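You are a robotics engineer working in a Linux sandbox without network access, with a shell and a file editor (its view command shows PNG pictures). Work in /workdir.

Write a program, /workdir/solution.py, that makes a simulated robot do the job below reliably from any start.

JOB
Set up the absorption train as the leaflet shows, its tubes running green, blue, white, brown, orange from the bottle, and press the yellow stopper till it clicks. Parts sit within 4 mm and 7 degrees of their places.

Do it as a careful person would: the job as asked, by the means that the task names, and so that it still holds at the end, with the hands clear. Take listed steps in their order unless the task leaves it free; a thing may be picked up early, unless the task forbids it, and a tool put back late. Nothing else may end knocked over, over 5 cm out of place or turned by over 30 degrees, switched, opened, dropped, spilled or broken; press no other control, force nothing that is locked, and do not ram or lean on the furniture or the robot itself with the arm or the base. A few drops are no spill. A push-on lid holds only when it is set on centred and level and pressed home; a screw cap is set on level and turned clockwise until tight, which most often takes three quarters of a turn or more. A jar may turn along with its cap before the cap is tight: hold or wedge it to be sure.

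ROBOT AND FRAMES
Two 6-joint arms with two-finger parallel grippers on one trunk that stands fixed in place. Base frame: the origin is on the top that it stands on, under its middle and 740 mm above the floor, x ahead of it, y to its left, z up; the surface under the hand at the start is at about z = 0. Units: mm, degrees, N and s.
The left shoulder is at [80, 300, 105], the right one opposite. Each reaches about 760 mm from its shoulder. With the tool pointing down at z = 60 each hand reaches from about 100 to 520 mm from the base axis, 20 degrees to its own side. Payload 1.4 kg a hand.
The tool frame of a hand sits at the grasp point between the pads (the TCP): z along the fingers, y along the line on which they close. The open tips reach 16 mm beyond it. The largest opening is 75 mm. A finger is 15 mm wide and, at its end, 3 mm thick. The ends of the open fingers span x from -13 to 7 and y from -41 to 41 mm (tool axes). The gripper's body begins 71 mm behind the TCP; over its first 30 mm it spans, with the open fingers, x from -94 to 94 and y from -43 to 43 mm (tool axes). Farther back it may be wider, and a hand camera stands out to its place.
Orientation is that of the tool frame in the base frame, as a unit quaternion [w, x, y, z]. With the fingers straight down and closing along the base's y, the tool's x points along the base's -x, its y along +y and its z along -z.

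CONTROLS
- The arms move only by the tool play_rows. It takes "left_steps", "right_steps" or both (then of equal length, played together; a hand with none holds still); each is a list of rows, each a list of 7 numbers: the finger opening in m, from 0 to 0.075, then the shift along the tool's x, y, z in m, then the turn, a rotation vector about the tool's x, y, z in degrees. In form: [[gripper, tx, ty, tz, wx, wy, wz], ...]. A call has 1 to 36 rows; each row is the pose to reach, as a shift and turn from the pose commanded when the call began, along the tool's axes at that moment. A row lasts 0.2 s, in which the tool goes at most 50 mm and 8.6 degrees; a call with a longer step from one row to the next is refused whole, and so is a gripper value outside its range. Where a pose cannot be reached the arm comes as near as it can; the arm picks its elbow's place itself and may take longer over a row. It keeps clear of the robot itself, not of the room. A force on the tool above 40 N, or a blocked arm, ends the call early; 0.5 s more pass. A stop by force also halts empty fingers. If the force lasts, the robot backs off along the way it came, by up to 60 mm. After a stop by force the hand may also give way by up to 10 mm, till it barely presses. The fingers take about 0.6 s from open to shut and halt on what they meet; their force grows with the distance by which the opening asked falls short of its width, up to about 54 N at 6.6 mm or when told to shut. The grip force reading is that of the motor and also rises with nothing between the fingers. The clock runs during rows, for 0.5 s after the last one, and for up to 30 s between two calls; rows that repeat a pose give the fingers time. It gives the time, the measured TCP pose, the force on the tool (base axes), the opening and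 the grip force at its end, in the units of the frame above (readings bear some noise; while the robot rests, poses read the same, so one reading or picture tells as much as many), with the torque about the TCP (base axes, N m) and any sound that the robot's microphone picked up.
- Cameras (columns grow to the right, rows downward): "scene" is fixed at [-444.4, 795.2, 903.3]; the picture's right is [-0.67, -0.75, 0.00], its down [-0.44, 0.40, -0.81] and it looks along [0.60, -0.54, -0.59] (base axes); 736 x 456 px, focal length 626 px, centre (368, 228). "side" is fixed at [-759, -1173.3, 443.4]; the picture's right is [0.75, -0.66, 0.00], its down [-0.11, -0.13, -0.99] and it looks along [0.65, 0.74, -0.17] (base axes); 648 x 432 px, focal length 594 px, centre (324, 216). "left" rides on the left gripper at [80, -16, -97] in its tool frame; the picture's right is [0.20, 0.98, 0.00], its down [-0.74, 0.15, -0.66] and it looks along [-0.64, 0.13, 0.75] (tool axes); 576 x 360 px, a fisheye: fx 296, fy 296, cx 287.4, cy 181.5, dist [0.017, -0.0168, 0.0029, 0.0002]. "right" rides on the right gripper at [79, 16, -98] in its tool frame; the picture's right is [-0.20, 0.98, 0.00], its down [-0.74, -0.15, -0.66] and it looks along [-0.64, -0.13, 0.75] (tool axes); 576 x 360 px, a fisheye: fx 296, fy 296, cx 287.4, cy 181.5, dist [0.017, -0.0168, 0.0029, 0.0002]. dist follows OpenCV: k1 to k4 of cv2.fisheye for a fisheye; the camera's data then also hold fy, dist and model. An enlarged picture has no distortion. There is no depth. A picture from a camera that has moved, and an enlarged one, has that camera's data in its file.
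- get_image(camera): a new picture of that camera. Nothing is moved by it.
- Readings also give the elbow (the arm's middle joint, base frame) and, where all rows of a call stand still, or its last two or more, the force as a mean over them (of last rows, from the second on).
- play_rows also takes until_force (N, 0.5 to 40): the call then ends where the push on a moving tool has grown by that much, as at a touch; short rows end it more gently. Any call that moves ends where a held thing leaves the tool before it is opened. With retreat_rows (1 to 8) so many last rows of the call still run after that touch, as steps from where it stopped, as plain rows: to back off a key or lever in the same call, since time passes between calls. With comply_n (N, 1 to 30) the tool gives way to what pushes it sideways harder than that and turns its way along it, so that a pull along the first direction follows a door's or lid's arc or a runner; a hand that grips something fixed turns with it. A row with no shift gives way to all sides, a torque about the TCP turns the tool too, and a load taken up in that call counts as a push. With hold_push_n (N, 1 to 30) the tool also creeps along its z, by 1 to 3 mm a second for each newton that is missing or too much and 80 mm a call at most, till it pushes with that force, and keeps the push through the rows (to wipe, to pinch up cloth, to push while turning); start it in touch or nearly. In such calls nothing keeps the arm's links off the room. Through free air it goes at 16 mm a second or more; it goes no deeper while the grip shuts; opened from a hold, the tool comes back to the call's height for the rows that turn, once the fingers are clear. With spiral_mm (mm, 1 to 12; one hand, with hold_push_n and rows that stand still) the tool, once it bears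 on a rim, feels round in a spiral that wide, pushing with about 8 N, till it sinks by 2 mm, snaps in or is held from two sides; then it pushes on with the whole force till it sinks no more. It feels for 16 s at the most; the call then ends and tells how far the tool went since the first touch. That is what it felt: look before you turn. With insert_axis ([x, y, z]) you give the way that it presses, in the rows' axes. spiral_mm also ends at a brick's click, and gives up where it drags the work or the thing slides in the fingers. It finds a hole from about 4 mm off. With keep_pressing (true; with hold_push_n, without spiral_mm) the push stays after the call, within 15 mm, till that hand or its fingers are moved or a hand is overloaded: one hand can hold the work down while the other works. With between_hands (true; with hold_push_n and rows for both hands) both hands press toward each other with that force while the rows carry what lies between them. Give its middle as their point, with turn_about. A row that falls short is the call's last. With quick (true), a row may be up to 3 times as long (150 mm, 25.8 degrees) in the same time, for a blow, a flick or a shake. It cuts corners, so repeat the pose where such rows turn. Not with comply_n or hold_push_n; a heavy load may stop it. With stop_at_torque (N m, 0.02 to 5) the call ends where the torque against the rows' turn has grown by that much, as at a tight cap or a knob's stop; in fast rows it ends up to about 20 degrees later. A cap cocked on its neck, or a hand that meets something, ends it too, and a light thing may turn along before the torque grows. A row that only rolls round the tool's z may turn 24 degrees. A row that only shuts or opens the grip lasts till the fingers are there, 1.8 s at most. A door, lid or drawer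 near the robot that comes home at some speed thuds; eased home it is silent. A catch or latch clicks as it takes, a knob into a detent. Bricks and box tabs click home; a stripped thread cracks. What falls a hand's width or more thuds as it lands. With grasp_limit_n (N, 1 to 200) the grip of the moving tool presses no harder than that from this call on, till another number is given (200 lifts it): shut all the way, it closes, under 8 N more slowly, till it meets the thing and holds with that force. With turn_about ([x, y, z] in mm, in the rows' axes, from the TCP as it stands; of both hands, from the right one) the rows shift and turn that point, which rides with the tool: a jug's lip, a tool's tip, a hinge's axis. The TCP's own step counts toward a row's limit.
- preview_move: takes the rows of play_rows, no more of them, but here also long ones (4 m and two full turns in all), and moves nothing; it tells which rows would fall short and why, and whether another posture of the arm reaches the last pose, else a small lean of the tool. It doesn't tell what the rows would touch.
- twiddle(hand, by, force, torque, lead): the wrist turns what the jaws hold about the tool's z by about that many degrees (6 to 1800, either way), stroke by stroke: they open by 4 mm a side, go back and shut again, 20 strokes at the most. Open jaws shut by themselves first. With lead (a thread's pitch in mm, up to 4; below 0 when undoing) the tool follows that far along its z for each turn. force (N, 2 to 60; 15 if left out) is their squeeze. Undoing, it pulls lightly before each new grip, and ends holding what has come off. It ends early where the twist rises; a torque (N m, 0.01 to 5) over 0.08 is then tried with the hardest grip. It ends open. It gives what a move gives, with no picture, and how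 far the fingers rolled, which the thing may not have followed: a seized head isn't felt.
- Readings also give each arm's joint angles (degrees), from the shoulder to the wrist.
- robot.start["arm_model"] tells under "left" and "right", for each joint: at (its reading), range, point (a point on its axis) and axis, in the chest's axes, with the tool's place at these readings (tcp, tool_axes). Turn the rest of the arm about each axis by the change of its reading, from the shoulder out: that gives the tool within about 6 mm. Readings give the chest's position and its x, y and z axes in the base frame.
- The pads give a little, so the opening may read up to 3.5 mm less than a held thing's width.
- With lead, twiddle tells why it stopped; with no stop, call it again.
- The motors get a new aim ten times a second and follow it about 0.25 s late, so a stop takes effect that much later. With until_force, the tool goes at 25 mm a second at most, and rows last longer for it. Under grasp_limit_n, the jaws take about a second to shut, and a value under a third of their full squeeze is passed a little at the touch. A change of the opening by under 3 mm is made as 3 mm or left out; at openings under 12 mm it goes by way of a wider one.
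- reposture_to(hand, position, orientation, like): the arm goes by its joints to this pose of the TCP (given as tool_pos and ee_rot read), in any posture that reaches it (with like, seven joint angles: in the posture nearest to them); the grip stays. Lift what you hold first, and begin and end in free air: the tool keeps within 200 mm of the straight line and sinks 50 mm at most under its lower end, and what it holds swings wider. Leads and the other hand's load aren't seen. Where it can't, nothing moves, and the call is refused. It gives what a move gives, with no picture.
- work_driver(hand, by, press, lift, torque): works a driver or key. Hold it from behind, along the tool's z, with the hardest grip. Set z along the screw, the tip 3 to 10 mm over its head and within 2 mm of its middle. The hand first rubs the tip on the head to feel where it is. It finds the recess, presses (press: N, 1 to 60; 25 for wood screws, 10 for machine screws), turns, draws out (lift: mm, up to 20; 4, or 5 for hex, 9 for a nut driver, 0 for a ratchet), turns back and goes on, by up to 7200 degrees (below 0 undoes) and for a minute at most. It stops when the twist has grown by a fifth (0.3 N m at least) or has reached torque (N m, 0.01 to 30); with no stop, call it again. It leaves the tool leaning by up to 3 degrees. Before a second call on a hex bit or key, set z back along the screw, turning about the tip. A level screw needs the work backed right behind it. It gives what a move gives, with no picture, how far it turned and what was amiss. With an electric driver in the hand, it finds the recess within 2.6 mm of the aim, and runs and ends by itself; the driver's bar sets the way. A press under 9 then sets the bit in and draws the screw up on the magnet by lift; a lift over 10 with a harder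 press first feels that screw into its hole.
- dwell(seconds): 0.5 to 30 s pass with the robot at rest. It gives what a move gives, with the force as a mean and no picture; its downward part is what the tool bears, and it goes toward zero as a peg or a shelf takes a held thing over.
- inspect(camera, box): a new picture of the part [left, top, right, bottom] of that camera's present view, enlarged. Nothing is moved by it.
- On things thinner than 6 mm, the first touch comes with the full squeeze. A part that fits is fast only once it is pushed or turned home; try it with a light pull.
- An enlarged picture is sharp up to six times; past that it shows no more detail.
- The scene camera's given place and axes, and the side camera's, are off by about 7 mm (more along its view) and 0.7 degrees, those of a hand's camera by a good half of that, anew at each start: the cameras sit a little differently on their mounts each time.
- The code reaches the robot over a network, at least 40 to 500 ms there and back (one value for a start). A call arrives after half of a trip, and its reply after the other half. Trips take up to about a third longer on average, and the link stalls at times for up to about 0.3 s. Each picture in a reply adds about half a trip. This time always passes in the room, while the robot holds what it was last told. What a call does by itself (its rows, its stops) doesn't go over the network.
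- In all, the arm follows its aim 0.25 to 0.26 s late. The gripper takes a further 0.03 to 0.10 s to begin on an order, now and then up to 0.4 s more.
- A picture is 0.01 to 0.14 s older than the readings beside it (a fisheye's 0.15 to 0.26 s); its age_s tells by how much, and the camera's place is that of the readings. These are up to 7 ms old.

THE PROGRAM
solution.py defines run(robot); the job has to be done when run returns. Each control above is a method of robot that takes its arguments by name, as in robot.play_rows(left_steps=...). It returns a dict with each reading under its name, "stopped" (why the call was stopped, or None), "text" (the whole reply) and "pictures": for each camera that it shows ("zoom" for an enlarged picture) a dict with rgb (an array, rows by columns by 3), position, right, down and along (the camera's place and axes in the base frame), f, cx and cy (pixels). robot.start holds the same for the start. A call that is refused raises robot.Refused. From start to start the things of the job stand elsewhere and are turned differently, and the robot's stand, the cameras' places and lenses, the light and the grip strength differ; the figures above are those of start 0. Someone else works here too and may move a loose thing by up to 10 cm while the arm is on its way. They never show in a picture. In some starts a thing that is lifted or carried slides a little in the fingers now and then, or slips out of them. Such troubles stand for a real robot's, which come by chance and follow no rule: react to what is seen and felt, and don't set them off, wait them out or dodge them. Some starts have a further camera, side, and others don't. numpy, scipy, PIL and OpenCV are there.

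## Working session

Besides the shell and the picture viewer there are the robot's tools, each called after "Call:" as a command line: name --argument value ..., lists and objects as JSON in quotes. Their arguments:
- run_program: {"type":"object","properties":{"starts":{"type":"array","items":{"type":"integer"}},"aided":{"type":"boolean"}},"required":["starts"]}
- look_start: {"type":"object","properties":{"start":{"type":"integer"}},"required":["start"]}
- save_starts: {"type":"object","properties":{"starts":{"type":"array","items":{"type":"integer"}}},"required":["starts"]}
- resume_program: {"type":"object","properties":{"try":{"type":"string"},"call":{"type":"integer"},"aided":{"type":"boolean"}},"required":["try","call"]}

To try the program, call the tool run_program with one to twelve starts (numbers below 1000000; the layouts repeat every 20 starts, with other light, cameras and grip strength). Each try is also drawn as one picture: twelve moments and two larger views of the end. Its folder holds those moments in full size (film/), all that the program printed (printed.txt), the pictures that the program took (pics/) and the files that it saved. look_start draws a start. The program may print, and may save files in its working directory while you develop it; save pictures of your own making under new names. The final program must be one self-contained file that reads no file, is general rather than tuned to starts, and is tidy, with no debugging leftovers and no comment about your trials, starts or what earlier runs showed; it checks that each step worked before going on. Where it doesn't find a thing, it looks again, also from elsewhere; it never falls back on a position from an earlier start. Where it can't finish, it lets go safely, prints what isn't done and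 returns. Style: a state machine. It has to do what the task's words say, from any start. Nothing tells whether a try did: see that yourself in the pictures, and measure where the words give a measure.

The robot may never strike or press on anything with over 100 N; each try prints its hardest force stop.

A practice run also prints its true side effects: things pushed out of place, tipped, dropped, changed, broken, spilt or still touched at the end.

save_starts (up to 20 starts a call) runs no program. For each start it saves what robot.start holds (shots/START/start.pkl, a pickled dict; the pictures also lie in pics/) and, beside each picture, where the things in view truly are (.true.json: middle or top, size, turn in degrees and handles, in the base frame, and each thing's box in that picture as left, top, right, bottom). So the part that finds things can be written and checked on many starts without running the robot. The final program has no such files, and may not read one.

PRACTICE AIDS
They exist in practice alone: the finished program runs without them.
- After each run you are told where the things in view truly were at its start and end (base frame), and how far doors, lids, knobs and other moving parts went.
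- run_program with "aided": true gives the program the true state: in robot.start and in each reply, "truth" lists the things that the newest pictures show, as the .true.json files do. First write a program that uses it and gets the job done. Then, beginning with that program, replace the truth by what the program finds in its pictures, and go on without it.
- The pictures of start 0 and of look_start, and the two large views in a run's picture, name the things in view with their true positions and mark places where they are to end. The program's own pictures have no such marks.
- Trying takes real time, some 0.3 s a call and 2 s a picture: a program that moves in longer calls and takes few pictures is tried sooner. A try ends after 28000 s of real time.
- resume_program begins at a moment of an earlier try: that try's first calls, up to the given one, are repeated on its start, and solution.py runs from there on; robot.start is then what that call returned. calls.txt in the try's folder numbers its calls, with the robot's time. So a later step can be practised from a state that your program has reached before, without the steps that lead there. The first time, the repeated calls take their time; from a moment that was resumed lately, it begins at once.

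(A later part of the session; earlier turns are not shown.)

View /workdir/tmp/a.png

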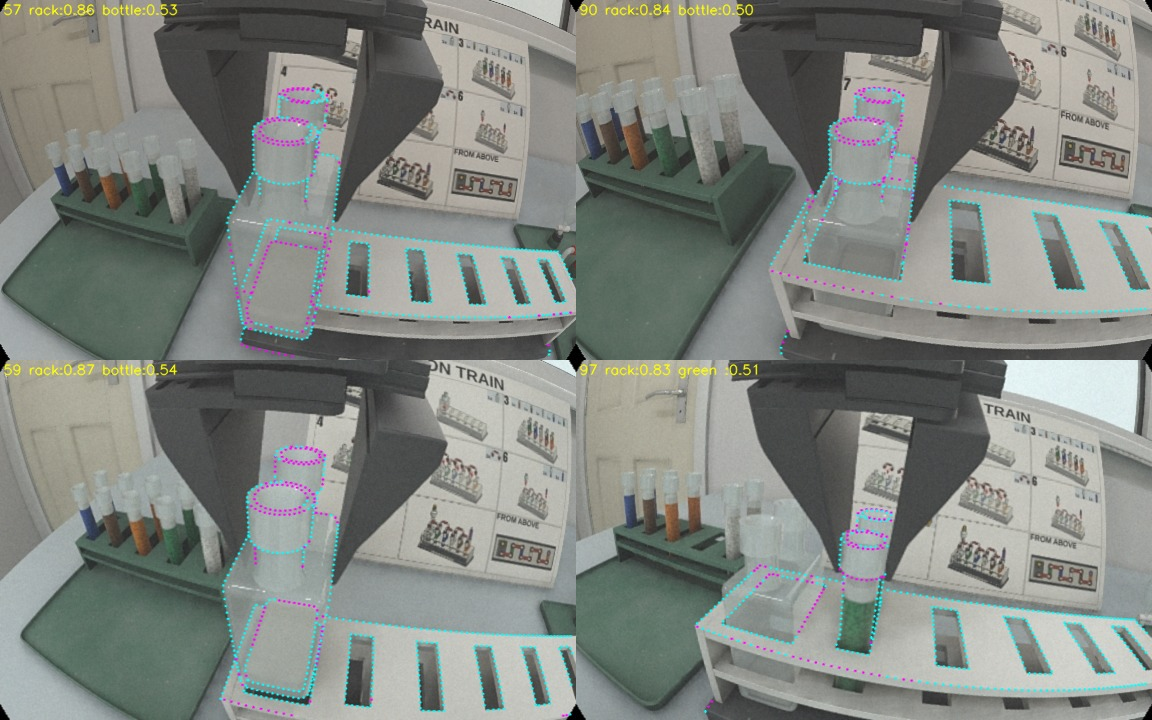

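Call:
run_program --starts '[5,8,10,12,13,14,15,16]'

```text
start 5: the program ran to its end; ended at 710 s after 484 calls; force stops 0; side effects: none; picture: runs/032_start5/film.png
truly, at the start (base frame, mm): absorption rack middle [252.0, 16.0, 41.0], turned -92.0 degrees; two-necked bottle middle [231.0, 332.0, 64.0], turned -90.0 degrees; green absorption tube middle [352.0, 286.0, 63.0], turned -90.0 degrees; blue absorption tube middle [353.0, 424.0, 63.0], turned -90.0 degrees; white absorption tube middle [352.0, 240.0, 63.0], turned -90.0 degrees; brown absorption tube middle [353.0, 377.0, 63.0], turned -90.0 degrees; orange absorption tube middle [352.0, 332.0, 63.0], turned -90.0 degrees; glass bridge middle [220.0, -252.0, 30.0], turned -90.0 degrees; glass bridge middle [220.0, -368.0, 30.0], turned -90.0 degrees; glass bridge middle [280.0, -252.0, 30.0], turned -90.0 degrees; glass bridge middle [280.0, -368.0, 30.0], turned -90.0 degrees; glass bridge middle [340.0, -252.0, 30.0], turned -90.0 degrees; guard tube middle [400.0, -360.0, 49.0], turned -90.0 degrees; dropping funnel middle [400.0, -260.0, 57.0], turned -90.0 degrees; funnel stopper middle [340.0, -368.0, 21.0], turned 90.0 degrees; absorption tube tray middle [301.0, 332.0, 27.0], turned -90.0 degrees
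truly, at the end (base frame, mm): absorption rack middle [252.0, 16.0, 41.0], turned -92.0 degrees; two-necked bottle middle [257.0, 141.0, 77.0], turned -93.0 degrees; green absorption tube middle [255.0, 91.0, 76.0], turned -92.0 degrees; blue absorption tube middle [252.0, 41.0, 76.0], turned -92.0 degrees; white absorption tube middle [251.0, -9.0, 76.0], turned -92.0 degrees; brown absorption tube middle [248.0, -59.0, 76.0], turned -92.0 degrees; orange absorption tube middle [247.0, -109.0, 76.0], turned -92.0 degrees; glass bridge middle [237.0, 117.0, 150.0], turned -93.0 degrees; glass bridge middle [273.0, 66.0, 150.0], turned 88.0 degrees; glass bridge middle [233.0, 17.0, 150.0], turned -92.0 degrees; glass bridge middle [269.0, -35.0, 150.0], turned 88.0 degrees; glass bridge middle [229.0, -83.0, 151.0], turned -92.0 degrees; guard tube middle [267.0, -109.0, 169.0], turned -91.0 degrees; dropping funnel middle [276.0, 139.0, 177.0], turned -92.0 degrees; funnel stopper middle [276.0, 139.0, 233.0], turned 85.0 degrees; absorption tube tray middle [301.0, 332.0, 27.0], turned -90.0 degrees
[477] PRESS {'heard': 'snap'}
[484] real 80.183416737

start 8: the program ran to its end; ended at 274 s after 176 calls; force stops 0; side effects: at bottle is still touched; picture: runs/032_start8/film.png
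truly, at the start (base frame, mm): absorption rack middle [213.0, -35.0, 41.0], turned -86.0 degrees; two-necked bottle middle [186.0, 289.0, 64.0], turned -91.0 degrees; green absorption tube middle [305.0, 240.0, 63.0], turned -89.0 degrees; blue absorption tube middle [301.0, 378.0, 63.0], turned -88.0 degrees; white absorption tube middle [307.0, 194.0, 63.0], turned -88.0 degrees; brown absorption tube middle [303.0, 332.0, 63.0], turned -88.0 degrees; orange absorption tube middle [302.0, 286.0, 63.0], turned -88.0 degrees; glass bridge middle [170.0, -302.0, 30.0], turned -90.0 degrees; glass bridge middle [170.0, -418.0, 30.0], turned -90.0 degrees; glass bridge middle [230.0, -302.0, 30.0], turned -90.0 degrees; glass bridge middle [230.0, -418.0, 30.0], turned -90.0 degrees; glass bridge middle [290.0, -302.0, 30.0], turned -90.0 degrees; guard tube middle [350.0, -410.0, 49.0], turned -90.0 degrees; dropping funnel middle [350.0, -310.0, 57.0], turned -90.0 degrees; funnel stopper middle [290.0, -418.0, 21.0], turned 90.0 degrees; absorption tube tray middle [253.0, 285.0, 27.0], turned -88.0 degrees
truly, at the end (base frame, mm): absorption rack middle [213.0, -35.0, 41.0], turned -86.0 degrees; two-necked bottle middle [197.0, 87.0, 142.0], turned -85.0 degrees; green absorption tube middle [305.0, 240.0, 63.0], turned -89.0 degrees; blue absorption tube middle [301.0, 378.0, 63.0], turned -88.0 degrees; white absorption tube middle [307.0, 194.0, 63.0], turned -88.0 degrees; brown absorption tube middle [303.0, 332.0, 63.0], turned -88.0 degrees; orange absorption tube middle [302.0, 286.0, 63.0], turned -88.0 degrees; glass bridge middle [170.0, -302.0, 30.0], turned -90.0 degrees; glass bridge middle [170.0, -418.0, 30.0], turned -90.0 degrees; glass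 bridge middle [230.0, -302.0, 30.0], turned -90.0 degrees; glass bridge middle [230.0, -418.0, 30.0], turned -90.0 degrees; glass bridge middle [290.0, -302.0, 30.0], turned -90.0 degrees; guard tube middle [350.0, -410.0, 49.0], turned -90.0 degrees; dropping funnel middle [350.0, -310.0, 57.0], turned -90.0 degrees; funnel stopper middle [290.0, -418.0, 21.0], turned 90.0 degrees; absorption tube tray middle [253.0, 285.0, 27.0], turned -88.0 degrees
[70] insert: the bottle doesn't go in
[86] insert: the bottle doesn't go in
[105] insert: the bottle doesn't go in
[118] insert: the bottle doesn't go in
[133] insert: the bottle doesn't go in
[147] insert: the bottle doesn't go in
[163] insert: the bottle doesn't go in
[176] insert: the bottle doesn't go in
[176] Not done: bottle, green tube, blue tube, white tube, brown tube, orange tube, bridge, bridge, bridge, bridge, bridge, guard tube, funnel, stopper, stopper
[176] real 22.371482202

start 10: the program ran to its end; ended at 700 s after 504 calls; force stops 0; side effects: none; picture: runs/032_start10/film.png
truly, at the start (base frame, mm): absorption rack middle [313.0, 59.0, 41.0], turned -86.0 degrees; two-necked bottle middle [284.0, 371.0, 64.0], turned -87.0 degrees; green absorption tube middle [408.0, 331.0, 63.0], turned -87.0 degrees; blue absorption tube middle [401.0, 468.0, 63.0], turned -87.0 degrees; white absorption tube middle [410.0, 285.0, 63.0], turned -87.0 degrees; brown absorption tube middle [403.0, 422.0, 63.0], turned -87.0 degrees; orange absorption tube middle [406.0, 376.0, 63.0], turned -87.0 degrees; glass bridge middle [270.0, -202.0, 30.0], turned -90.0 degrees; glass bridge middle [270.0, -318.0, 30.0], turned -90.0 degrees; glass bridge middle [330.0, -202.0, 30.0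], turned -90.0 degrees; glass bridge middle [330.0, -318.0, 30.0], turned -90.0 degrees; glass bridge middle [390.0, -202.0, 30.0], turned -90.0 degrees; guard tube middle [450.0, -310.0, 49.0], turned -90.0 degrees; dropping funnel middle [450.0, -210.0, 57.0], turned -90.0 degrees; funnel stopper middle [390.0, -318.0, 21.0], turned 90.0 degrees; bridge tray middle [355.0, -260.0, 9.0], turned -90.0 degrees
truly, at the end (base frame, mm): absorption rack middle [313.0, 59.0, 41.0], turned -86.0 degrees; two-necked bottle middle [303.0, 183.0, 77.0], turned -86.0 degrees; green absorption tube middle [307.0, 133.0, 76.0], turned -86.0 degrees; blue absorption tube middle [311.0, 84.0, 76.0], turned -86.0 degrees; white absorption tube middle [315.0, 34.0, 76.0], turned -86.0 degrees; brown absorption tube middle [319.0, -16.0, 76.0], turned -86.0 degrees; orange absorption tube middle [323.0, -66.0, 76.0], turned -85.0 degrees; glass bridge middle [286.0, 157.0, 150.0], turned -87.0 degrees; glass bridge middle [327.0, 111.0, 151.0], turned 95.0 degrees; glass bridge middle [293.0, 58.0, 150.0], turned -86.0 degrees; glass bridge middle [335.0, 10.0, 151.0], turned -85.0 degrees; glass bridge middle [301.0, -42.0, 150.0], turned -84.0 degrees; guard tube middle [343.0, -63.0, 169.0], turned -85.0 degrees; dropping funnel middle [323.0, 185.0, 177.0], turned -86.0 degrees; funnel stopper middle [323.0, 185.0, 233.0], turned 94.0 degrees; absorption tube tray middle [354.0, 374.0, 27.0], turned -87.0 degrees
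[102] insert: the green tube doesn't go home
[497] PRESS {'heard': 'snap'}
[504] real 87.145183448

start 12: the program ran to its end; ended at 759 s after 529 calls; force stops 0; side effects: none; picture: runs/032_start12/film.png
truly, at the start (base frame, mm): absorption rack middle [306.0, 105.0, 41.0], turned -90.0 degrees; two-necked bottle middle [289.0, 435.0, 64.0], turned -89.0 degrees; green absorption tube middle [411.0, 391.0, 63.0], turned -89.0 degrees; blue absorption tube middle [409.0, 529.0, 63.0], turned -89.0 degrees; white absorption tube middle [412.0, 345.0, 63.0], turned -89.0 degrees; brown absorption tube middle [409.0, 483.0, 63.0], turned -89.0 degrees; orange absorption tube middle [410.0, 437.0, 63.0], turned -89.0 degrees; glass bridge middle [270.0, -152.0, 30.0], turned -90.0 degrees; glass bridge middle [270.0, -268.0, 30.0], turned -90.0 degrees; glass bridge middle [330.0, -152.0, 30.0], turned -90.0 degrees; glass bridge middle [330.0, -268.0, 30.0], turned -90.0 degrees; glass bridge middle [390.0, -152.0, 30.0], turned -90.0 degrees; guard tube middle [450.0, -260.0, 49.0], turned -90.0 degrees; dropping funnel middle [450.0, -160.0, 57.0], turned -90.0 degrees; funnel stopper middle [390.0, -268.0, 21.0], turned 90.0 degrees; bridge tray middle [355.0, -210.0, 9.0], turned -90.0 degrees
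truly, at the end (base frame, mm): absorption rack middle [306.0, 105.0, 41.0], turned -90.0 degrees; two-necked bottle middle [308.0, 231.0, 77.0], turned -90.0 degrees; green absorption tube middle [307.0, 180.0, 76.0], turned -91.0 degrees; blue absorption tube middle [306.0, 130.0, 76.0], turned -90.0 degrees; white absorption tube middle [307.0, 80.0, 76.0], turned -90.0 degrees; brown absorption tube middle [306.0, 30.0, 76.0], turned -91.0 degrees; orange absorption tube middle [306.0, -20.0, 76.0], turned -90.0 degrees; glass bridge middle [289.0, 206.0, 150.0], turned -90.0 degrees; glass bridge middle [327.0, 155.0, 150.0], turned -90.0 degrees; glass bridge middle [288.0, 105.0, 150.0], turned -90.0 degrees; glass bridge middle [326.0, 55.0, 150.0], turned -91.0 degrees; glass bridge middle [288.0, 6.0, 150.0], turned -90.0 degrees; guard tube middle [326.0, -18.0, 169.0], turned -86.0 degrees; dropping funnel middle [327.0, 230.0, 177.0], turned -90.0 degrees; funnel stopper middle [327.0, 230.0, 233.0], turned 94.0 degrees; absorption tube tray middle [359.0, 436.0, 27.0], turned -89.0 degrees
[115] LIFT {'stopped': 'stopped in row 6 (left hand): the held thing left the tool; the commanded pose is now the measured one'}
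[115] lift: the blue tube isn't in the hand
[178] insert: the white tube doesn't go home
[522] PRESS {'heard': 'snap'}
[529] real 90.631294419

start 13: the program ran to its end; ended at 707 s after 512 calls; force stops 0; side effects: none; picture: runs/032_start13/film.png
truly, at the start (base frame, mm): absorption rack middle [316.0, 47.0, 41.0], turned -88.0 degrees; two-necked bottle middle [285.0, 380.0, 64.0], turned -90.0 degrees; green absorption tube middle [406.0, 334.0, 63.0], turned -90.0 degrees; blue absorption tube middle [406.0, 472.0, 63.0], turned -90.0 degrees; white absorption tube middle [406.0, 288.0, 63.0], turned -90.0 degrees; brown absorption tube middle [406.0, 426.0, 63.0], turned -90.0 degrees; orange absorption tube middle [406.0, 380.0, 63.0], turned -90.0 degrees; glass bridge middle [270.0, -202.0, 30.0], turned -90.0 degrees; glass bridge middle [270.0, -318.0, 30.0], turned -90.0 degrees; glass bridge middle [330.0, -202.0, 30.0], turned -90.0 degrees; glass bridge middle [330.0, -318.0, 30.0], turned -90.0 degrees; glass bridge middle [390.0, -202.0, 30.0], turned -90.0 degrees; guard tube middle [450.0, -310.0, 49.0], turned -90.0 degrees; dropping funnel middle [450.0, -210.0, 57.0], turned -90.0 degrees; funnel stopper middle [390.0, -318.0, 21.0], turned 90.0 degrees; bridge tray middle [355.0, -260.0, 9.0], turned -90.0 degrees
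truly, at the end (base frame, mm): absorption rack middle [316.0, 47.0, 41.0], turned -88.0 degrees; two-necked bottle middle [312.0, 172.0, 77.0], turned -88.0 degrees; green absorption tube middle [314.0, 122.0, 76.0], turned -88.0 degrees; blue absorption tube middle [315.0, 72.0, 76.0], turned -88.0 degrees; white absorption tube middle [318.0, 22.0, 76.0], turned -88.0 degrees; brown absorption tube middle [319.0, -28.0, 76.0], turned -88.0 degrees; orange absorption tube middle [321.0, -78.0, 76.0], turned -88.0 degrees; glass bridge middle [293.0, 147.0, 150.0], turned -88.0 degrees; glass bridge middle [334.0, 98.0, 150.0], turned -88.0 degrees; glass bridge middle [297.0, 46.0, 150.0], turned -86.0 degrees; glass bridge middle [339.0, -2.0, 150.0], turned -87.0 degrees; glass bridge middle [302.0, -52.0, 151.0], turned -88.0 degrees; guard tube middle [341.0, -74.0, 169.0], turned -89.0 degrees; dropping funnel middle [331.0, 173.0, 177.0], turned -87.0 degrees; funnel stopper middle [331.0, 173.0, 233.0], turned 92.0 degrees; absorption tube tray middle [355.0, 380.0, 27.0], turned -90.0 degrees
[192] insert: the brown tube doesn't go home
[505] PRESS {'heard': 'snap'}
[512] real 82.480421053

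start 14: the program ran to its end; ended at 695 s after 502 calls; force stops 0; side effects: none; picture: runs/032_start14/film.png
truly, at the start (base frame, mm): absorption rack middle [315.0, 74.0, 41.0], turned -92.0 degrees; two-necked bottle middle [282.0, 384.0, 64.0], turned -87.0 degrees; green absorption tube middle [405.0, 343.0, 63.0], turned -87.0 degrees; blue absorption tube middle [399.0, 481.0, 63.0], turned -87.0 degrees; white absorption tube middle [407.0, 297.0, 63.0], turned -87.0 degrees; brown absorption tube middle [401.0, 435.0, 63.0], turned -87.0 degrees; orange absorption tube middle [403.0, 389.0, 63.0], turned -87.0 degrees; glass bridge middle [270.0, -202.0, 30.0], turned -90.0 degrees; glass bridge middle [270.0, -318.0, 30.0], turned -90.0 degrees; glass bridge middle [330.0, -202.0, 30.0], turned -90.0 degrees; glass bridge middle [330.0, -318.0, 30.0], turned -90.0 degrees; glass bridge middle [390.0, -202.0, 30.0], turned -90.0 degrees; guard tube middle [450.0, -310.0, 49.0], turned -90.0 degrees; dropping funnel middle [450.0, -210.0, 57.0], turned -90.0 degrees; funnel stopper middle [390.0, -318.0, 21.0], turned 90.0 degrees; bridge tray middle [355.0, -260.0, 9.0], turned -90.0 degrees
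truly, at the end (base frame, mm): absorption rack middle [315.0, 74.0, 41.0], turned -92.0 degrees; two-necked bottle middle [319.0, 199.0, 77.0], turned -92.0 degrees; green absorption tube middle [318.0, 149.0, 76.0], turned -92.0 degrees; blue absorption tube middle [316.0, 99.0, 76.0], turned -92.0 degrees; white absorption tube middle [315.0, 49.0, 76.0], turned -92.0 degrees; brown absorption tube middle [313.0, -1.0, 76.0], turned -92.0 degrees; orange absorption tube middle [312.0, -51.0, 76.0], turned -92.0 degrees; glass bridge middle [299.0, 175.0, 150.0], turned -93.0 degrees; glass bridge middle [335.0, 124.0, 151.0], turned 88.0 degrees; glass bridge middle [296.0, 76.0, 150.0], turned -90.0 degrees; glass bridge middle [333.0, 24.0, 150.0], turned -93.0 degrees; glass bridge middle [293.0, -24.0, 150.0], turned -91.0 degrees; guard tube middle [331.0, -49.0, 169.0], turned -89.0 degrees; dropping funnel middle [339.0, 198.0, 177.0], turned -91.0 degrees; funnel stopper middle [339.0, 198.0, 233.0], turned 85.0 degrees; absorption tube tray middle [352.0, 387.0, 27.0], turned -87.0 degrees
[495] PRESS {'heard': 'snap'}
[502] real 84.183716382

start 15: the program ran to its end; ended at 881 s after 491 calls; force stops 0; side effects: none; picture: runs/032_start15/film.png
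truly, at the start (base frame, mm): absorption rack middle [312.0, 63.0, 41.0], turned -84.0 degrees; two-necked bottle middle [271.0, 372.0, 64.0], turned -88.0 degrees; green absorption tube middle [394.0, 331.0, 63.0], turned -88.0 degrees; blue absorption tube middle [389.0, 468.0, 63.0], turned -88.0 degrees; white absorption tube middle [395.0, 285.0, 63.0], turned -88.0 degrees; brown absorption tube middle [391.0, 422.0, 63.0], turned -88.0 degrees; orange absorption tube middle [392.0, 376.0, 63.0], turned -88.0 degrees; glass bridge middle [270.0, -202.0, 30.0], turned -90.0 degrees; glass bridge middle [270.0, -318.0, 30.0], turned -90.0 degrees; glass bridge middle [330.0, -202.0, 30.0], turned -90.0 degrees; glass bridge middle [330.0, -318.0, 30.0], turned -90.0 degrees; glass bridge middle [390.0, -202.0, 30.0], turned -90.0 degrees; guard tube middle [450.0, -310.0, 49.0], turned -90.0 degrees; dropping funnel middle [450.0, -210.0, 57.0], turned -90.0 degrees; funnel stopper middle [390.0, -318.0, 21.0], turned 90.0 degrees; bridge tray middle [355.0, -260.0, 9.0], turned -90.0 degrees
truly, at the end (base frame, mm): absorption rack middle [312.0, 63.0, 41.0], turned -84.0 degrees; two-necked bottle middle [300.0, 188.0, 77.0], turned -85.0 degrees; green absorption tube middle [305.0, 138.0, 76.0], turned -85.0 degrees; blue absorption tube middle [309.0, 88.0, 76.0], turned -84.0 degrees; white absorption tube middle [314.0, 38.0, 76.0], turned -85.0 degrees; brown absorption tube middle [319.0, -11.0, 76.0], turned -85.0 degrees; orange absorption tube middle [324.0, -61.0, 76.0], turned -84.0 degrees; glass bridge middle [284.0, 161.0, 150.0], turned -85.0 degrees; glass bridge middle [326.0, 115.0, 150.0], turned 95.0 degrees; glass bridge middle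 [292.0, 61.0, 150.0], turned -84.0 degrees; glass bridge middle [336.0, 15.0, 150.0], turned -82.0 degrees; glass bridge middle [303.0, -37.0, 151.0], turned -85.0 degrees; guard tube middle [343.0, -57.0, 169.0], turned -84.0 degrees; dropping funnel middle [319.0, 190.0, 177.0], turned -85.0 degrees; funnel stopper middle [319.0, 190.0, 233.0], turned 95.0 degrees; absorption tube tray middle [341.0, 375.0, 27.0], turned -88.0 degrees
[484] PRESS {'heard': 'snap'}
[491] real 83.542710878

start 16: the program ran to its end; ended at 703 s after 515 calls; force stops 0; side effects: none; picture: runs/032_start16/film.png
truly, at the start (base frame, mm): absorption rack middle [301.0, 172.0, 41.0], turned -92.0 degrees; two-necked bottle middle [262.0, 483.0, 64.0], turned -91.0 degrees; green absorption tube middle [382.0, 434.0, 63.0], turned -91.0 degrees; blue absorption tube middle [385.0, 572.0, 63.0], turned -91.0 degrees; white absorption tube middle [381.0, 388.0, 63.0], turned -91.0 degrees; brown absorption tube middle [384.0, 526.0, 63.0], turned -91.0 degrees; orange absorption tube middle [383.0, 480.0, 63.0], turned -91.0 degrees; glass bridge middle [270.0, -102.0, 30.0], turned -90.0 degrees; glass bridge middle [270.0, -218.0, 30.0], turned -90.0 degrees; glass bridge middle [330.0, -102.0, 30.0], turned -90.0 degrees; glass bridge middle [330.0, -218.0, 30.0], turned -90.0 degrees; glass bridge middle [390.0, -102.0, 30.0], turned -90.0 degrees; guard tube middle [450.0, -210.0, 49.0], turned -90.0 degrees; dropping funnel middle [450.0, -110.0, 57.0], turned -90.0 degrees; funnel stopper middle [390.0, -218.0, 21.0], turned 90.0 degrees; bridge tray middle [355.0, -160.0, 9.0], turned -90.0 degrees
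truly, at the end (base frame, mm): absorption rack middle [301.0, 172.0, 41.0], turned -92.0 degrees; two-necked bottle middle [306.0, 298.0, 77.0], turned -92.0 degrees; green absorption tube middle [304.0, 247.0, 76.0], turned -92.0 degrees; blue absorption tube middle [302.0, 197.0, 76.0], turned -92.0 degrees; white absorption tube middle [300.0, 147.0, 76.0], turned -92.0 degrees; brown absorption tube middle [299.0, 97.0, 76.0], turned -92.0 degrees; orange absorption tube middle [297.0, 48.0, 76.0], turned -92.0 degrees; glass bridge middle [286.0, 273.0, 150.0], turned -93.0 degrees; glass bridge middle [321.0, 222.0, 150.0], turned -92.0 degrees; glass bridge middle [282.0, 174.0, 150.0], turned -90.0 degrees; glass bridge middle [319.0, 122.0, 150.0], turned -92.0 degrees; glass bridge middle [279.0, 74.0, 150.0], turned -91.0 degrees; guard tube middle [317.0, 49.0, 169.0], turned -91.0 degrees; dropping funnel middle [325.0, 298.0, 177.0], turned -92.0 degrees; funnel stopper middle [325.0, 298.0, 233.0], turned 88.0 degrees; absorption tube tray middle [332.0, 481.0, 27.0], turned -91.0 degrees
[63] insert: the bottle doesn't go in
[508] PRESS {'heard': 'snap'}
[515] real 83.022580768
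```

```bash
cd /workdir && wc -l src/*.py dev/*.py && cat src/h_task.py
```

```text
  101 src/a_geometry.py
  225 src/b_shapes.py
  146 src/c_vision.py
  133 src/d_arm.py
  169 src/e_world.py
  185 src/f_planning.py
  113 src/g_motion.py
  393 src/h_task.py
   32 dev/base.py
    6 dev/build.py
   36 dev/dry.py
   13 dev/events.py
   13 dev/exp.py
   38 dev/kin.py
   16 dev/lay.py
   49 dev/load.py
   14 dev/m.py
   12 dev/mont.py
   28 dev/replay.py
    4 dev/sub.py
  112 dev/tail.py
  125 dev/vis.py
 1963 total
# ----------------------------------------------------------------- the task

ORDER = ["green", "blue", "white", "brown", "orange"]
FILLINGS = np.array([(68, 102, 76), (62, 72, 108), (165, 165, 155), (82, 67, 56), (138, 88, 54)])
FILLING = np.vstack([circle(7, z, y=y) for y in (-NECK, NECK) for z in range(58, 88, 4)])
FILLING_AXES = FILLING * (0, 0, 1) + np.sign(FILLING) * (0, NECK, 0)
IN_SLOT, IN_CUP = [0.5, 0.5, 0.7, 1, 1, 1], [0.4, 0.4, 0.3, 1.2, 1.2, 0.6]
SQUEEZE = 50
MOST_TRIES = 7


def sunflower(index):
    """A point of an even pattern that widens round (0, 0)."""
    return np.sqrt(index) * np.array([np.cos(2.4 * index), np.sin(2.4 * index)])


def hues(colours):
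    """The colours free of the camera's cast, with little weight on their brightness."""
    logs = np.log(np.array(colours) + 5)
    logs -= logs.mean(0)
    return logs - 0.7 * logs.mean(1, keepdims=True)


class Seat:
    """Where a part goes: a place in a holder, or one or two sockets given as (vessel, point)."""

    def __init__(self, holder, local, depth, sockets=()):
        self.holder, self.local, self.depth, self.sockets = holder, local, depth, sockets

    def place(self):
        place = self.holder.place() @ self.local
        if len(self.sockets) == 2:
            first, second = [apply(vessel.place(), np.array([point]))[0] for vessel, point in self.sockets]
            along = unit(second - first)
            across = unit(np.cross(place[:3, 2], along))
            return pose(np.c_[along, across, np.cross(along, across)], (first + second) / 2)
        return place

    def rims(self):
        """Points just over the mouth or mouths."""
        spots = [vessel.place() @ shift(*point) for vessel, point in self.sockets] or [self.place()]
        return np.vstack([apply(spot, circle(9, self.depth + 1)) for spot in spots])

    def marks(self):
        """The things to look at in order to know the place, the largest first."""
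        return list(dict.fromkeys(self.holder.lineage()[::-1] + [vessel for vessel, _ in self.sockets]))


class Step:
    def __init__(self, part, seat, lift, pressing=False):
        self.part, self.seat, self.lift, self.pressing = part, seat, lift, pressing
        self.grip = self.grasp = self.flip = self.source = None
        self.tries = 0

    def target(self):
        return self.seat.place() @ self.flip


class State(enum.Enum):
    SURVEY, APPROACH, GRASP, LIFT, CARRY, INSERT, PRESS, RELEASE, CHECK, NEXT, RETRY, SEARCH, GIVE_UP, DONE = range(14)


class Assembly:
    """The state machine.  Each state is the method of that name, which gives the next state."""

    def __init__(self, robot):
        self.hands = Hands(robot)
        self.world, self.left, self.right = self.hands.world, self.hands.left, self.hands.right
        self.steps, self.state, self.arm = [], State.SURVEY, self.left

    def run(self):
        while self.state is not State.DONE:
            try:
                self.state = getattr(self, self.state.name.lower())()
            except Trouble as trouble:
                print(f"{self.state.name.lower()}: {trouble}")
                self.state = State.RETRY if self.steps else State.GIVE_UP

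    @property
    def step(self):
        return self.steps[0]

    # Finding things

    def add(self, name, shape, parent, local, sigmas, pivot=0.0):
        return self.world.put(Thing(name, shape, parent, local), parent, local, sigmas, pivot)

    def view_of(self, arm, points, eyes):
        """A picture of the points, from another side than the eyes so far."""
        points = points[RANDOM.integers(len(points), size=60)]
        for tool in viewpoints(arm, points, Space(self.world), eyes)[:3]:
            with contextlib.suppress(Trouble):
                self.hands.travel(arm, tool)
                break
        eyes.append((arm.place() @ arm.eye())[:3, 3])
        shot = self.hands.picture(arm)
        self.hands.sight_fingers(arm, shot)
        return shot

    def seek(self, arm, thing, reach, turned):
        """Search for a thing round the place where it is thought to be, till a second view bears it out."""
        world, eyes, local = self.world, [], thing.local
        centre = local
        for attempt in range(7):
            sigmas = np.array([reach, reach, 0, 0, 0, turned]) * (1 + 0.08 * attempt)
            world.put(thing, thing.parent, centre, sigmas)
            around = thing.skin() + RANDOM.uniform(-1, 1, thing.shape.skin.shape) * sigmas[:3]
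            found = world.locate(arm, self.view_of(arm, around, eyes), thing, anywhere=True)
            centre = thing.local if found else local
            if found and world.locate(arm, self.view_of(arm, thing.skin(), eyes), thing, least=0.64 - 0.025 * attempt):
                return
        world.put(thing, thing.parent, local, sigmas)
        raise Trouble(f"the {thing.name} wasn't found")

    def filling_colours(self, arm, shot, tube):
        """The colours at those points of a tube's filling that face the camera and aren't hidden."""
        view = self.world.view(arm, tube)
        points, outward = apply(view, FILLING), rotate(view, unit(FILLING - FILLING_AXES))
        points = points[(unit(points) * outward).sum(1) < -0.6]
        return shot.colours(points[self.world.unhidden(points, self.world.screens(arm, tube))])

    def name_tubes(self, tubes):
        """Tell the tubes by the colours of their fillings."""
        arm, samples, eyes = self.left, {tube: [] for tube in tubes}, []
        for _ in range(8):
            wanted = [tube for tube in tubes if len(samples[tube]) < 40] or tubes
            shot = self.view_of(arm, np.vstack([apply(tube.place(), FILLING) for tube in wanted]), eyes)
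            self.world.locate(arm, shot, self.stand)
            for tube in tubes:
                if self.world.locate(arm, shot, tube):
                    samples[tube] += list(self.filling_colours(arm, shot, tube))
            trace([(len(samples[tube]), samples[tube] and np.median(samples[tube], axis=0)) for tube in tubes])
            if min(map(len, samples.values())) >= 40:
                found = hues([np.median(samples[tube], axis=0) for tube in tubes])
                (miss, order), (next_miss, _) = sorted((norm(found[list(order)] - hues(FILLINGS)), order)
                                                       for order in itertools.permutations(range(5)))[:2]
                trace("order", order, miss * 10, next_miss * 10)
                if miss < 0.6 * next_miss:
                    for colour, index in zip(ORDER, order):
                        tubes[index].name = colour + " tube"
                    return [tubes[index] for index in order]
        raise Trouble("the tubes' colours couldn't be told")

    def park(self, arm):
        side = np.sign(arm.chain.foot[1])
        self.hands.travel(arm, shift(*arm.chain.foot) @ turn(z=35 * side) @ shift(270, 0, 250) @ pointing(0, 40))

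    def refind(self, arm, thing):
        """Make sure of a thing's place, and search for it if it has been moved."""
        if not self.world.locate(arm, self.view_of(arm, thing.skin(), []), thing, least=0.55):
            self.seek(arm, thing, 55, 15)

    # Handling the part

    def holding(self):
        return self.step.part.parent is self.arm and self.arm.width > self.step.grip.width - 6

    def over_seat(self, height):
        """The tool's pose that holds the part this high over its seat."""
        return shift(z=height) @ self.step.target() @ inv(self.step.part.local)

    def height(self):
        """How high the held part is over its seat."""
        return (inv(self.step.target()) @ self.step.part.place())[2, 3]

    def raise_clear(self, seat, height):
        """If the held part is over that seat, raise it to this height."""
        offset = difference(seat.place(), self.step.part.place())
        if norm(offset[:2]) < 20 and offset[2] < height - 4:
            self.hands.glide(self.arm, shift(z=height - offset[2]) @ self.arm.place())

    def let_go(self, holder, local):
        """Open the fingers and withdraw; the part is taken to stay at that place in the holder."""
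        step, arm = self.step, self.arm
        self.hands.set_opening(arm, step.grip.opening)
        arm.lead = np.zeros(6)
        self.world.put(step.part, holder, local, [1, 1, 1.5, 1.5, 1.5, 1.5], step.seat.depth)
        self.hands.glide(arm, shift(z=HOVER) @ arm.place())

    def look_at_seat(self):
        """Find the held part and its seat in one picture."""
        step, part = self.step, self.step.part
        if not self.holding():
            raise Trouble(f"the {part.name} has slipped out")
        mouth = apply(step.target(), part.shape.skin[part.shape.skin[:, 2] < step.seat.depth]) + (0, 0, -10)
        focus = None if step.seat.depth > PLUG else np.vstack([mouth, part.skin()])
        self.world.loosen(part, [0.3, 0.3, 0.3, 0.5, 0.5, 0.5], step.grip.point[2])
        seen = self.hands.look(self.arm, step.seat.marks() + [part], focus)[1]
        if part not in seen or len(seen) < 2:
            raise Trouble(f"the {part.name} and its place aren't both seen")

    def lower_in(self):
        step, top = self.step, self.step.seat.depth
        aside = shift(*0.9 * sunflower(step.tries))
        self.hands.settle(self.arm, aside @ self.over_seat(top + 3), step.part.local)
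        self.hands.guide(self.arm, [aside @ self.over_seat(max(top - 22, 0))], 4)
        trace("in", self.height())
        return self.height() < top - 7

    def tipped(self, pivot, height, inset, leans):
        """The tool's pose that holds the part turned about its point pivot, which is set in toward the axis."""
        tipped = shift(*pivot - inset * np.sign(pivot) * (1, 1, 0)) @ turn(*leans) @ shift(*-pivot)
        return shift(z=height) @ self.step.target() @ tipped @ inv(self.step.part.local)

    def tip_in(self):
        """The bottle's pocket is tight: put a corner in, slide it to the walls, and right the bottle along them."""
        arm, tip, top = self.arm, self.step.part.local, self.step.seat.depth
        corner, twist = np.array([20.0, -31.0, 0.0]), (0, -1, 1, -2, 2)[self.step.tries % 5]

        def cornered(depth, inset, lean):
            return self.tipped(corner, top - depth, inset, (lean, lean, twist))

        self.hands.settle(arm, cornered(-4, 2.8, 5), tip)
        self.look_at_seat()
        self.hands.settle(arm, cornered(-4, 2.8, 5), tip)
        self.hands.guide(arm, [cornered(6, 2.8, 5), cornered(7, -4, 5), cornered(16, -4, 4)], 2)
        trace("tipped", self.height())
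        if self.height() < top - 3:
            self.hands.guide(arm, [cornered(22, -2, 1)], 2)
        trace("righted", self.height())
        return self.height() < top - 7

    def peck_in(self):
        """Feel for the hole in the lower plate, with the bottle leaning a little differently each time."""
        mouth = UP * (self.step.seat.depth - RACK_LEDGE)
        for peck in range(24):
            leans = 0.42 * sunflower(peck)
            self.hands.guide(self.arm, [self.tipped(mouth, RACK_LEDGE + rise, 0, leans) for rise in (5, -9)], 4)
            trace("peck", peck, self.height())
            if self.height() < RACK_LEDGE - 3:
                return True
        return False

    # States

    def survey(self):
        left, right = self.left, self.right
        for arm in (left, right):
            outward = heading(arm.read[:3, 3] - arm.chain.foot)
            goal = shift(*arm.read[:2, 3], 205) @ pointing(outward, 28)
            self.hands.play(arm, between(arm.command, goal, 25, 7))
        across = turn(z=-90)
        self.stand = self.add("tube stand", STAND, None, shift(350, 390) @ across, np.zeros(6))
        tubes = [self.add("tube", TUBE, self.stand, slot, IN_SLOT, 40) for slot in STAND_SLOTS]
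        self.seek(left, self.stand, 65, 6)
        bottle = self.add("bottle", BOTTLE, self.stand, shift(0, -115, TRAY_FLOOR), np.zeros(6))
        self.seek(left, bottle, 30, 10)
        tubes = self.name_tubes(tubes)
        self.rack = self.add("rack", RACK, None, shift(270, self.stand.place()[1, 3] - 330) @ across, np.zeros(6))
        self.seek(left, self.rack, 55, 6)
        self.park(left)
        self.tray = self.add("tray", TRAY, None, self.rack.place() @ shift(325, 35), np.zeros(6))
        bridges = [self.add("bridge", BRIDGE, self.tray, shift(*cup, 5), IN_CUP, PLUG) for cup in BRIDGE_CUPS]
        guard, funnel, stopper = [
            self.add(name, shape, self.tray, shift(*cup, 5), IN_CUP[:5] + [0], PLUG) for name, shape, cup in
            (("guard tube", GUARD, GUARD_CUP), ("funnel", FUNNEL, FUNNEL_CUP), ("stopper", STOPPER, STOPPER_CUP))]
        self.seek(right, self.tray, 45, 8)
        eyes = []
        if not any([self.world.locate(right, self.view_of(right, self.rack.skin(), eyes), self.rack) for _ in range(2)]):
            self.seek(right, self.rack, 45, 8)
        self.world.unknown_below = 0.0
        self.park(right)

        vessels, neck = [bottle] + tubes, HEIGHT - PLUG
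        for index, vessel in enumerate(vessels):
            seat = Seat(self.rack, shift((index - 2.5) * PITCH, 0, RACK_FLOOR), RACK_TOP - RACK_FLOOR)
            self.steps.append(Step(vessel, seat, 20 if vessel is bottle else STAND_TOP + 10))
        for bridge, index in zip(bridges, (1, 3, 0, 2, 4)):
            y = NECK if index % 2 else -NECK
            sockets = [(vessel, (0, y, neck)) for vessel in vessels[index:index + 2]]
            seat = Seat(self.rack, shift((index - 2) * PITCH, y, RACK_FLOOR + neck), PLUG, sockets)
            self.steps.append(Step(bridge, seat, HOVER))
        for part, holder, local in ((guard, tubes[-1], shift(0, NECK, neck)), (funnel, bottle, shift(0, NECK, neck)),
                                    (stopper, funnel, shift(z=104 - PLUG))):
            self.steps.append(Step(part, Seat(holder, local, PLUG), HOVER))
        self.steps.append(Step(stopper, self.steps[-1].seat, 0, pressing=True))
        return State.APPROACH

    def approach(self):
        """Choose a grasp, go over it and find the part anew."""
        step, part = self.step, self.step.part
        choice = choose_grasp(self.world, part, step.lift, step.seat, self.arm, step.pressing)
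        if choice is None:
            raise Trouble(f"no grasp found for the {part.name}")
        step.grip, step.grasp, step.flip = choice.grip, choice.tool, choice.flip
        if choice.arm is not self.arm:
            self.park(self.arm)
        self.arm = arm = choice.arm
        arm.opening = step.grip.opening
        self.hands.travel(arm, shift(z=HOVER + 22 * (part.shape is BOTTLE)) @ part.place() @ step.grasp)
        if part not in self.hands.look(arm, part.lineage()[::-1], part.skin())[1]:
            raise Trouble(f"the {part.name} isn't where it was")
        return State.GRASP

    def grasp(self):
        step, arm, part = self.step, self.arm, self.step.part
        self.hands.settle(arm, shift(z=HOVER) @ part.place() @ step.grasp, within=3)
        self.hands.glide(arm, part.place() @ step.grasp)
        shot, _ = self.hands.look(arm, [part], part.skin())
        self.hands.sight_fingers(arm, shot)
        self.hands.settle(arm, part.place() @ step.grasp, within=1.6)
        step.source, held = Seat(part.parent, part.local, step.lift), inv(arm.place()) @ part.place()
        self.hands.set_opening(arm, 0, grasp_limit_n=SQUEEZE)
        if not -4.5 < arm.width - step.grip.width < 2.5:
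            raise Trouble(f"the fingers didn't close on the {part.name}")
        self.world.put(part, arm, held, [1.2, 1.2, 1.2, 2, 2, 2], step.grip.point[2])
        return State.PRESS if step.pressing else State.LIFT

    def lift(self):
        step, arm, part = self.step, self.arm, self.step.part
        self.hands.glide(arm, shift(z=step.lift) @ arm.place())
        if not (self.holding() and self.hands.look(arm, [part], part.skin())[1]):
            raise Trouble(f"the {part.name} isn't in the hand")
        self.raise_clear(step.source, step.lift)
        return State.CARRY

    def carry(self):
        step, arm = self.step, self.arm
        goal = self.over_seat(step.seat.depth + ENTRY)
        if step.seat.depth > PLUG:
            goal = shift(*-45 * unit(goal[:2, 2])) @ goal
        self.hands.travel(arm, goal)
        self.look_at_seat()
        return State.INSERT

    def insert(self):
        step, arm, part = self.step, self.arm, self.step.part
        self.hands.glide(arm, self.over_seat(step.seat.depth + 12))
        self.look_at_seat()
        if not (self.tip_in() and self.peck_in() if part.shape is BOTTLE else self.lower_in()):
            raise Trouble(f"the {part.name} doesn't go in")
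        self.hands.guide(arm, [self.over_seat(height) for height in (15, -8) if height < self.height() or height < 0])
        self.look_at_seat()
        trace("home", self.height())
        if self.height() > 3.5:
            raise Trouble(f"the {part.name} doesn't go home")
        return State.RELEASE

    def press(self):
        if not self.hands.press(self.arm):
            raise Trouble("the stopper didn't click")
        return State.RELEASE

    def release(self):
        step = self.step
        self.hands.guide(self.arm, [shift(z=-2) @ self.arm.place()])
        self.let_go(step.seat.holder, inv(step.seat.holder.place()) @ step.target())
        return State.CHECK

    def check(self):
        step, arm, part = self.step, self.arm, self.step.part
        if part not in self.hands.look(arm, step.seat.marks() + [part], part.skin())[1]:
            raise Trouble(f"the {part.name} isn't on its seat")
        trace(f"{part.name} placed", difference(step.target(), part.place()).round(1))
        return State.NEXT

    def next(self):
        self.steps.pop(0)
        if not self.steps:
            self.park(self.arm)
        return State.APPROACH if self.steps else State.DONE

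    def retry(self):
        """Get clear after trouble, and take the step up again."""
        step, part = self.step, self.step.part
        step.tries += 1
        if step.tries > MOST_TRIES:
            return State.GIVE_UP
        if self.holding() and not step.pressing:
            self.raise_clear(step.seat, step.seat.depth + ENTRY)
            self.world.loosen(part, [1.5, 1.5, 1.5, 2, 2, 2], step.grip.point[2])
            return State.CARRY
        if part.parent is self.arm:
            self.let_go(step.source.holder, step.source.local)
        elif self.arm.opening == 0:
            self.let_go(part.parent, part.local)
        return State.SEARCH

    def search(self):
        """Find the part again: its holder may have been moved, or it may have slipped from the fingers."""
        part = self.step.part
        self.refind(self.arm, part.lineage()[-1])
        if part.shape is BOTTLE:
            self.refind(self.arm, part)
        return State.APPROACH

    def give_up(self):
        print("Not done:", ", ".join(step.part.name for step in self.steps))
        return State.DONE


def run(robot):
    Assembly(robot).run()
```

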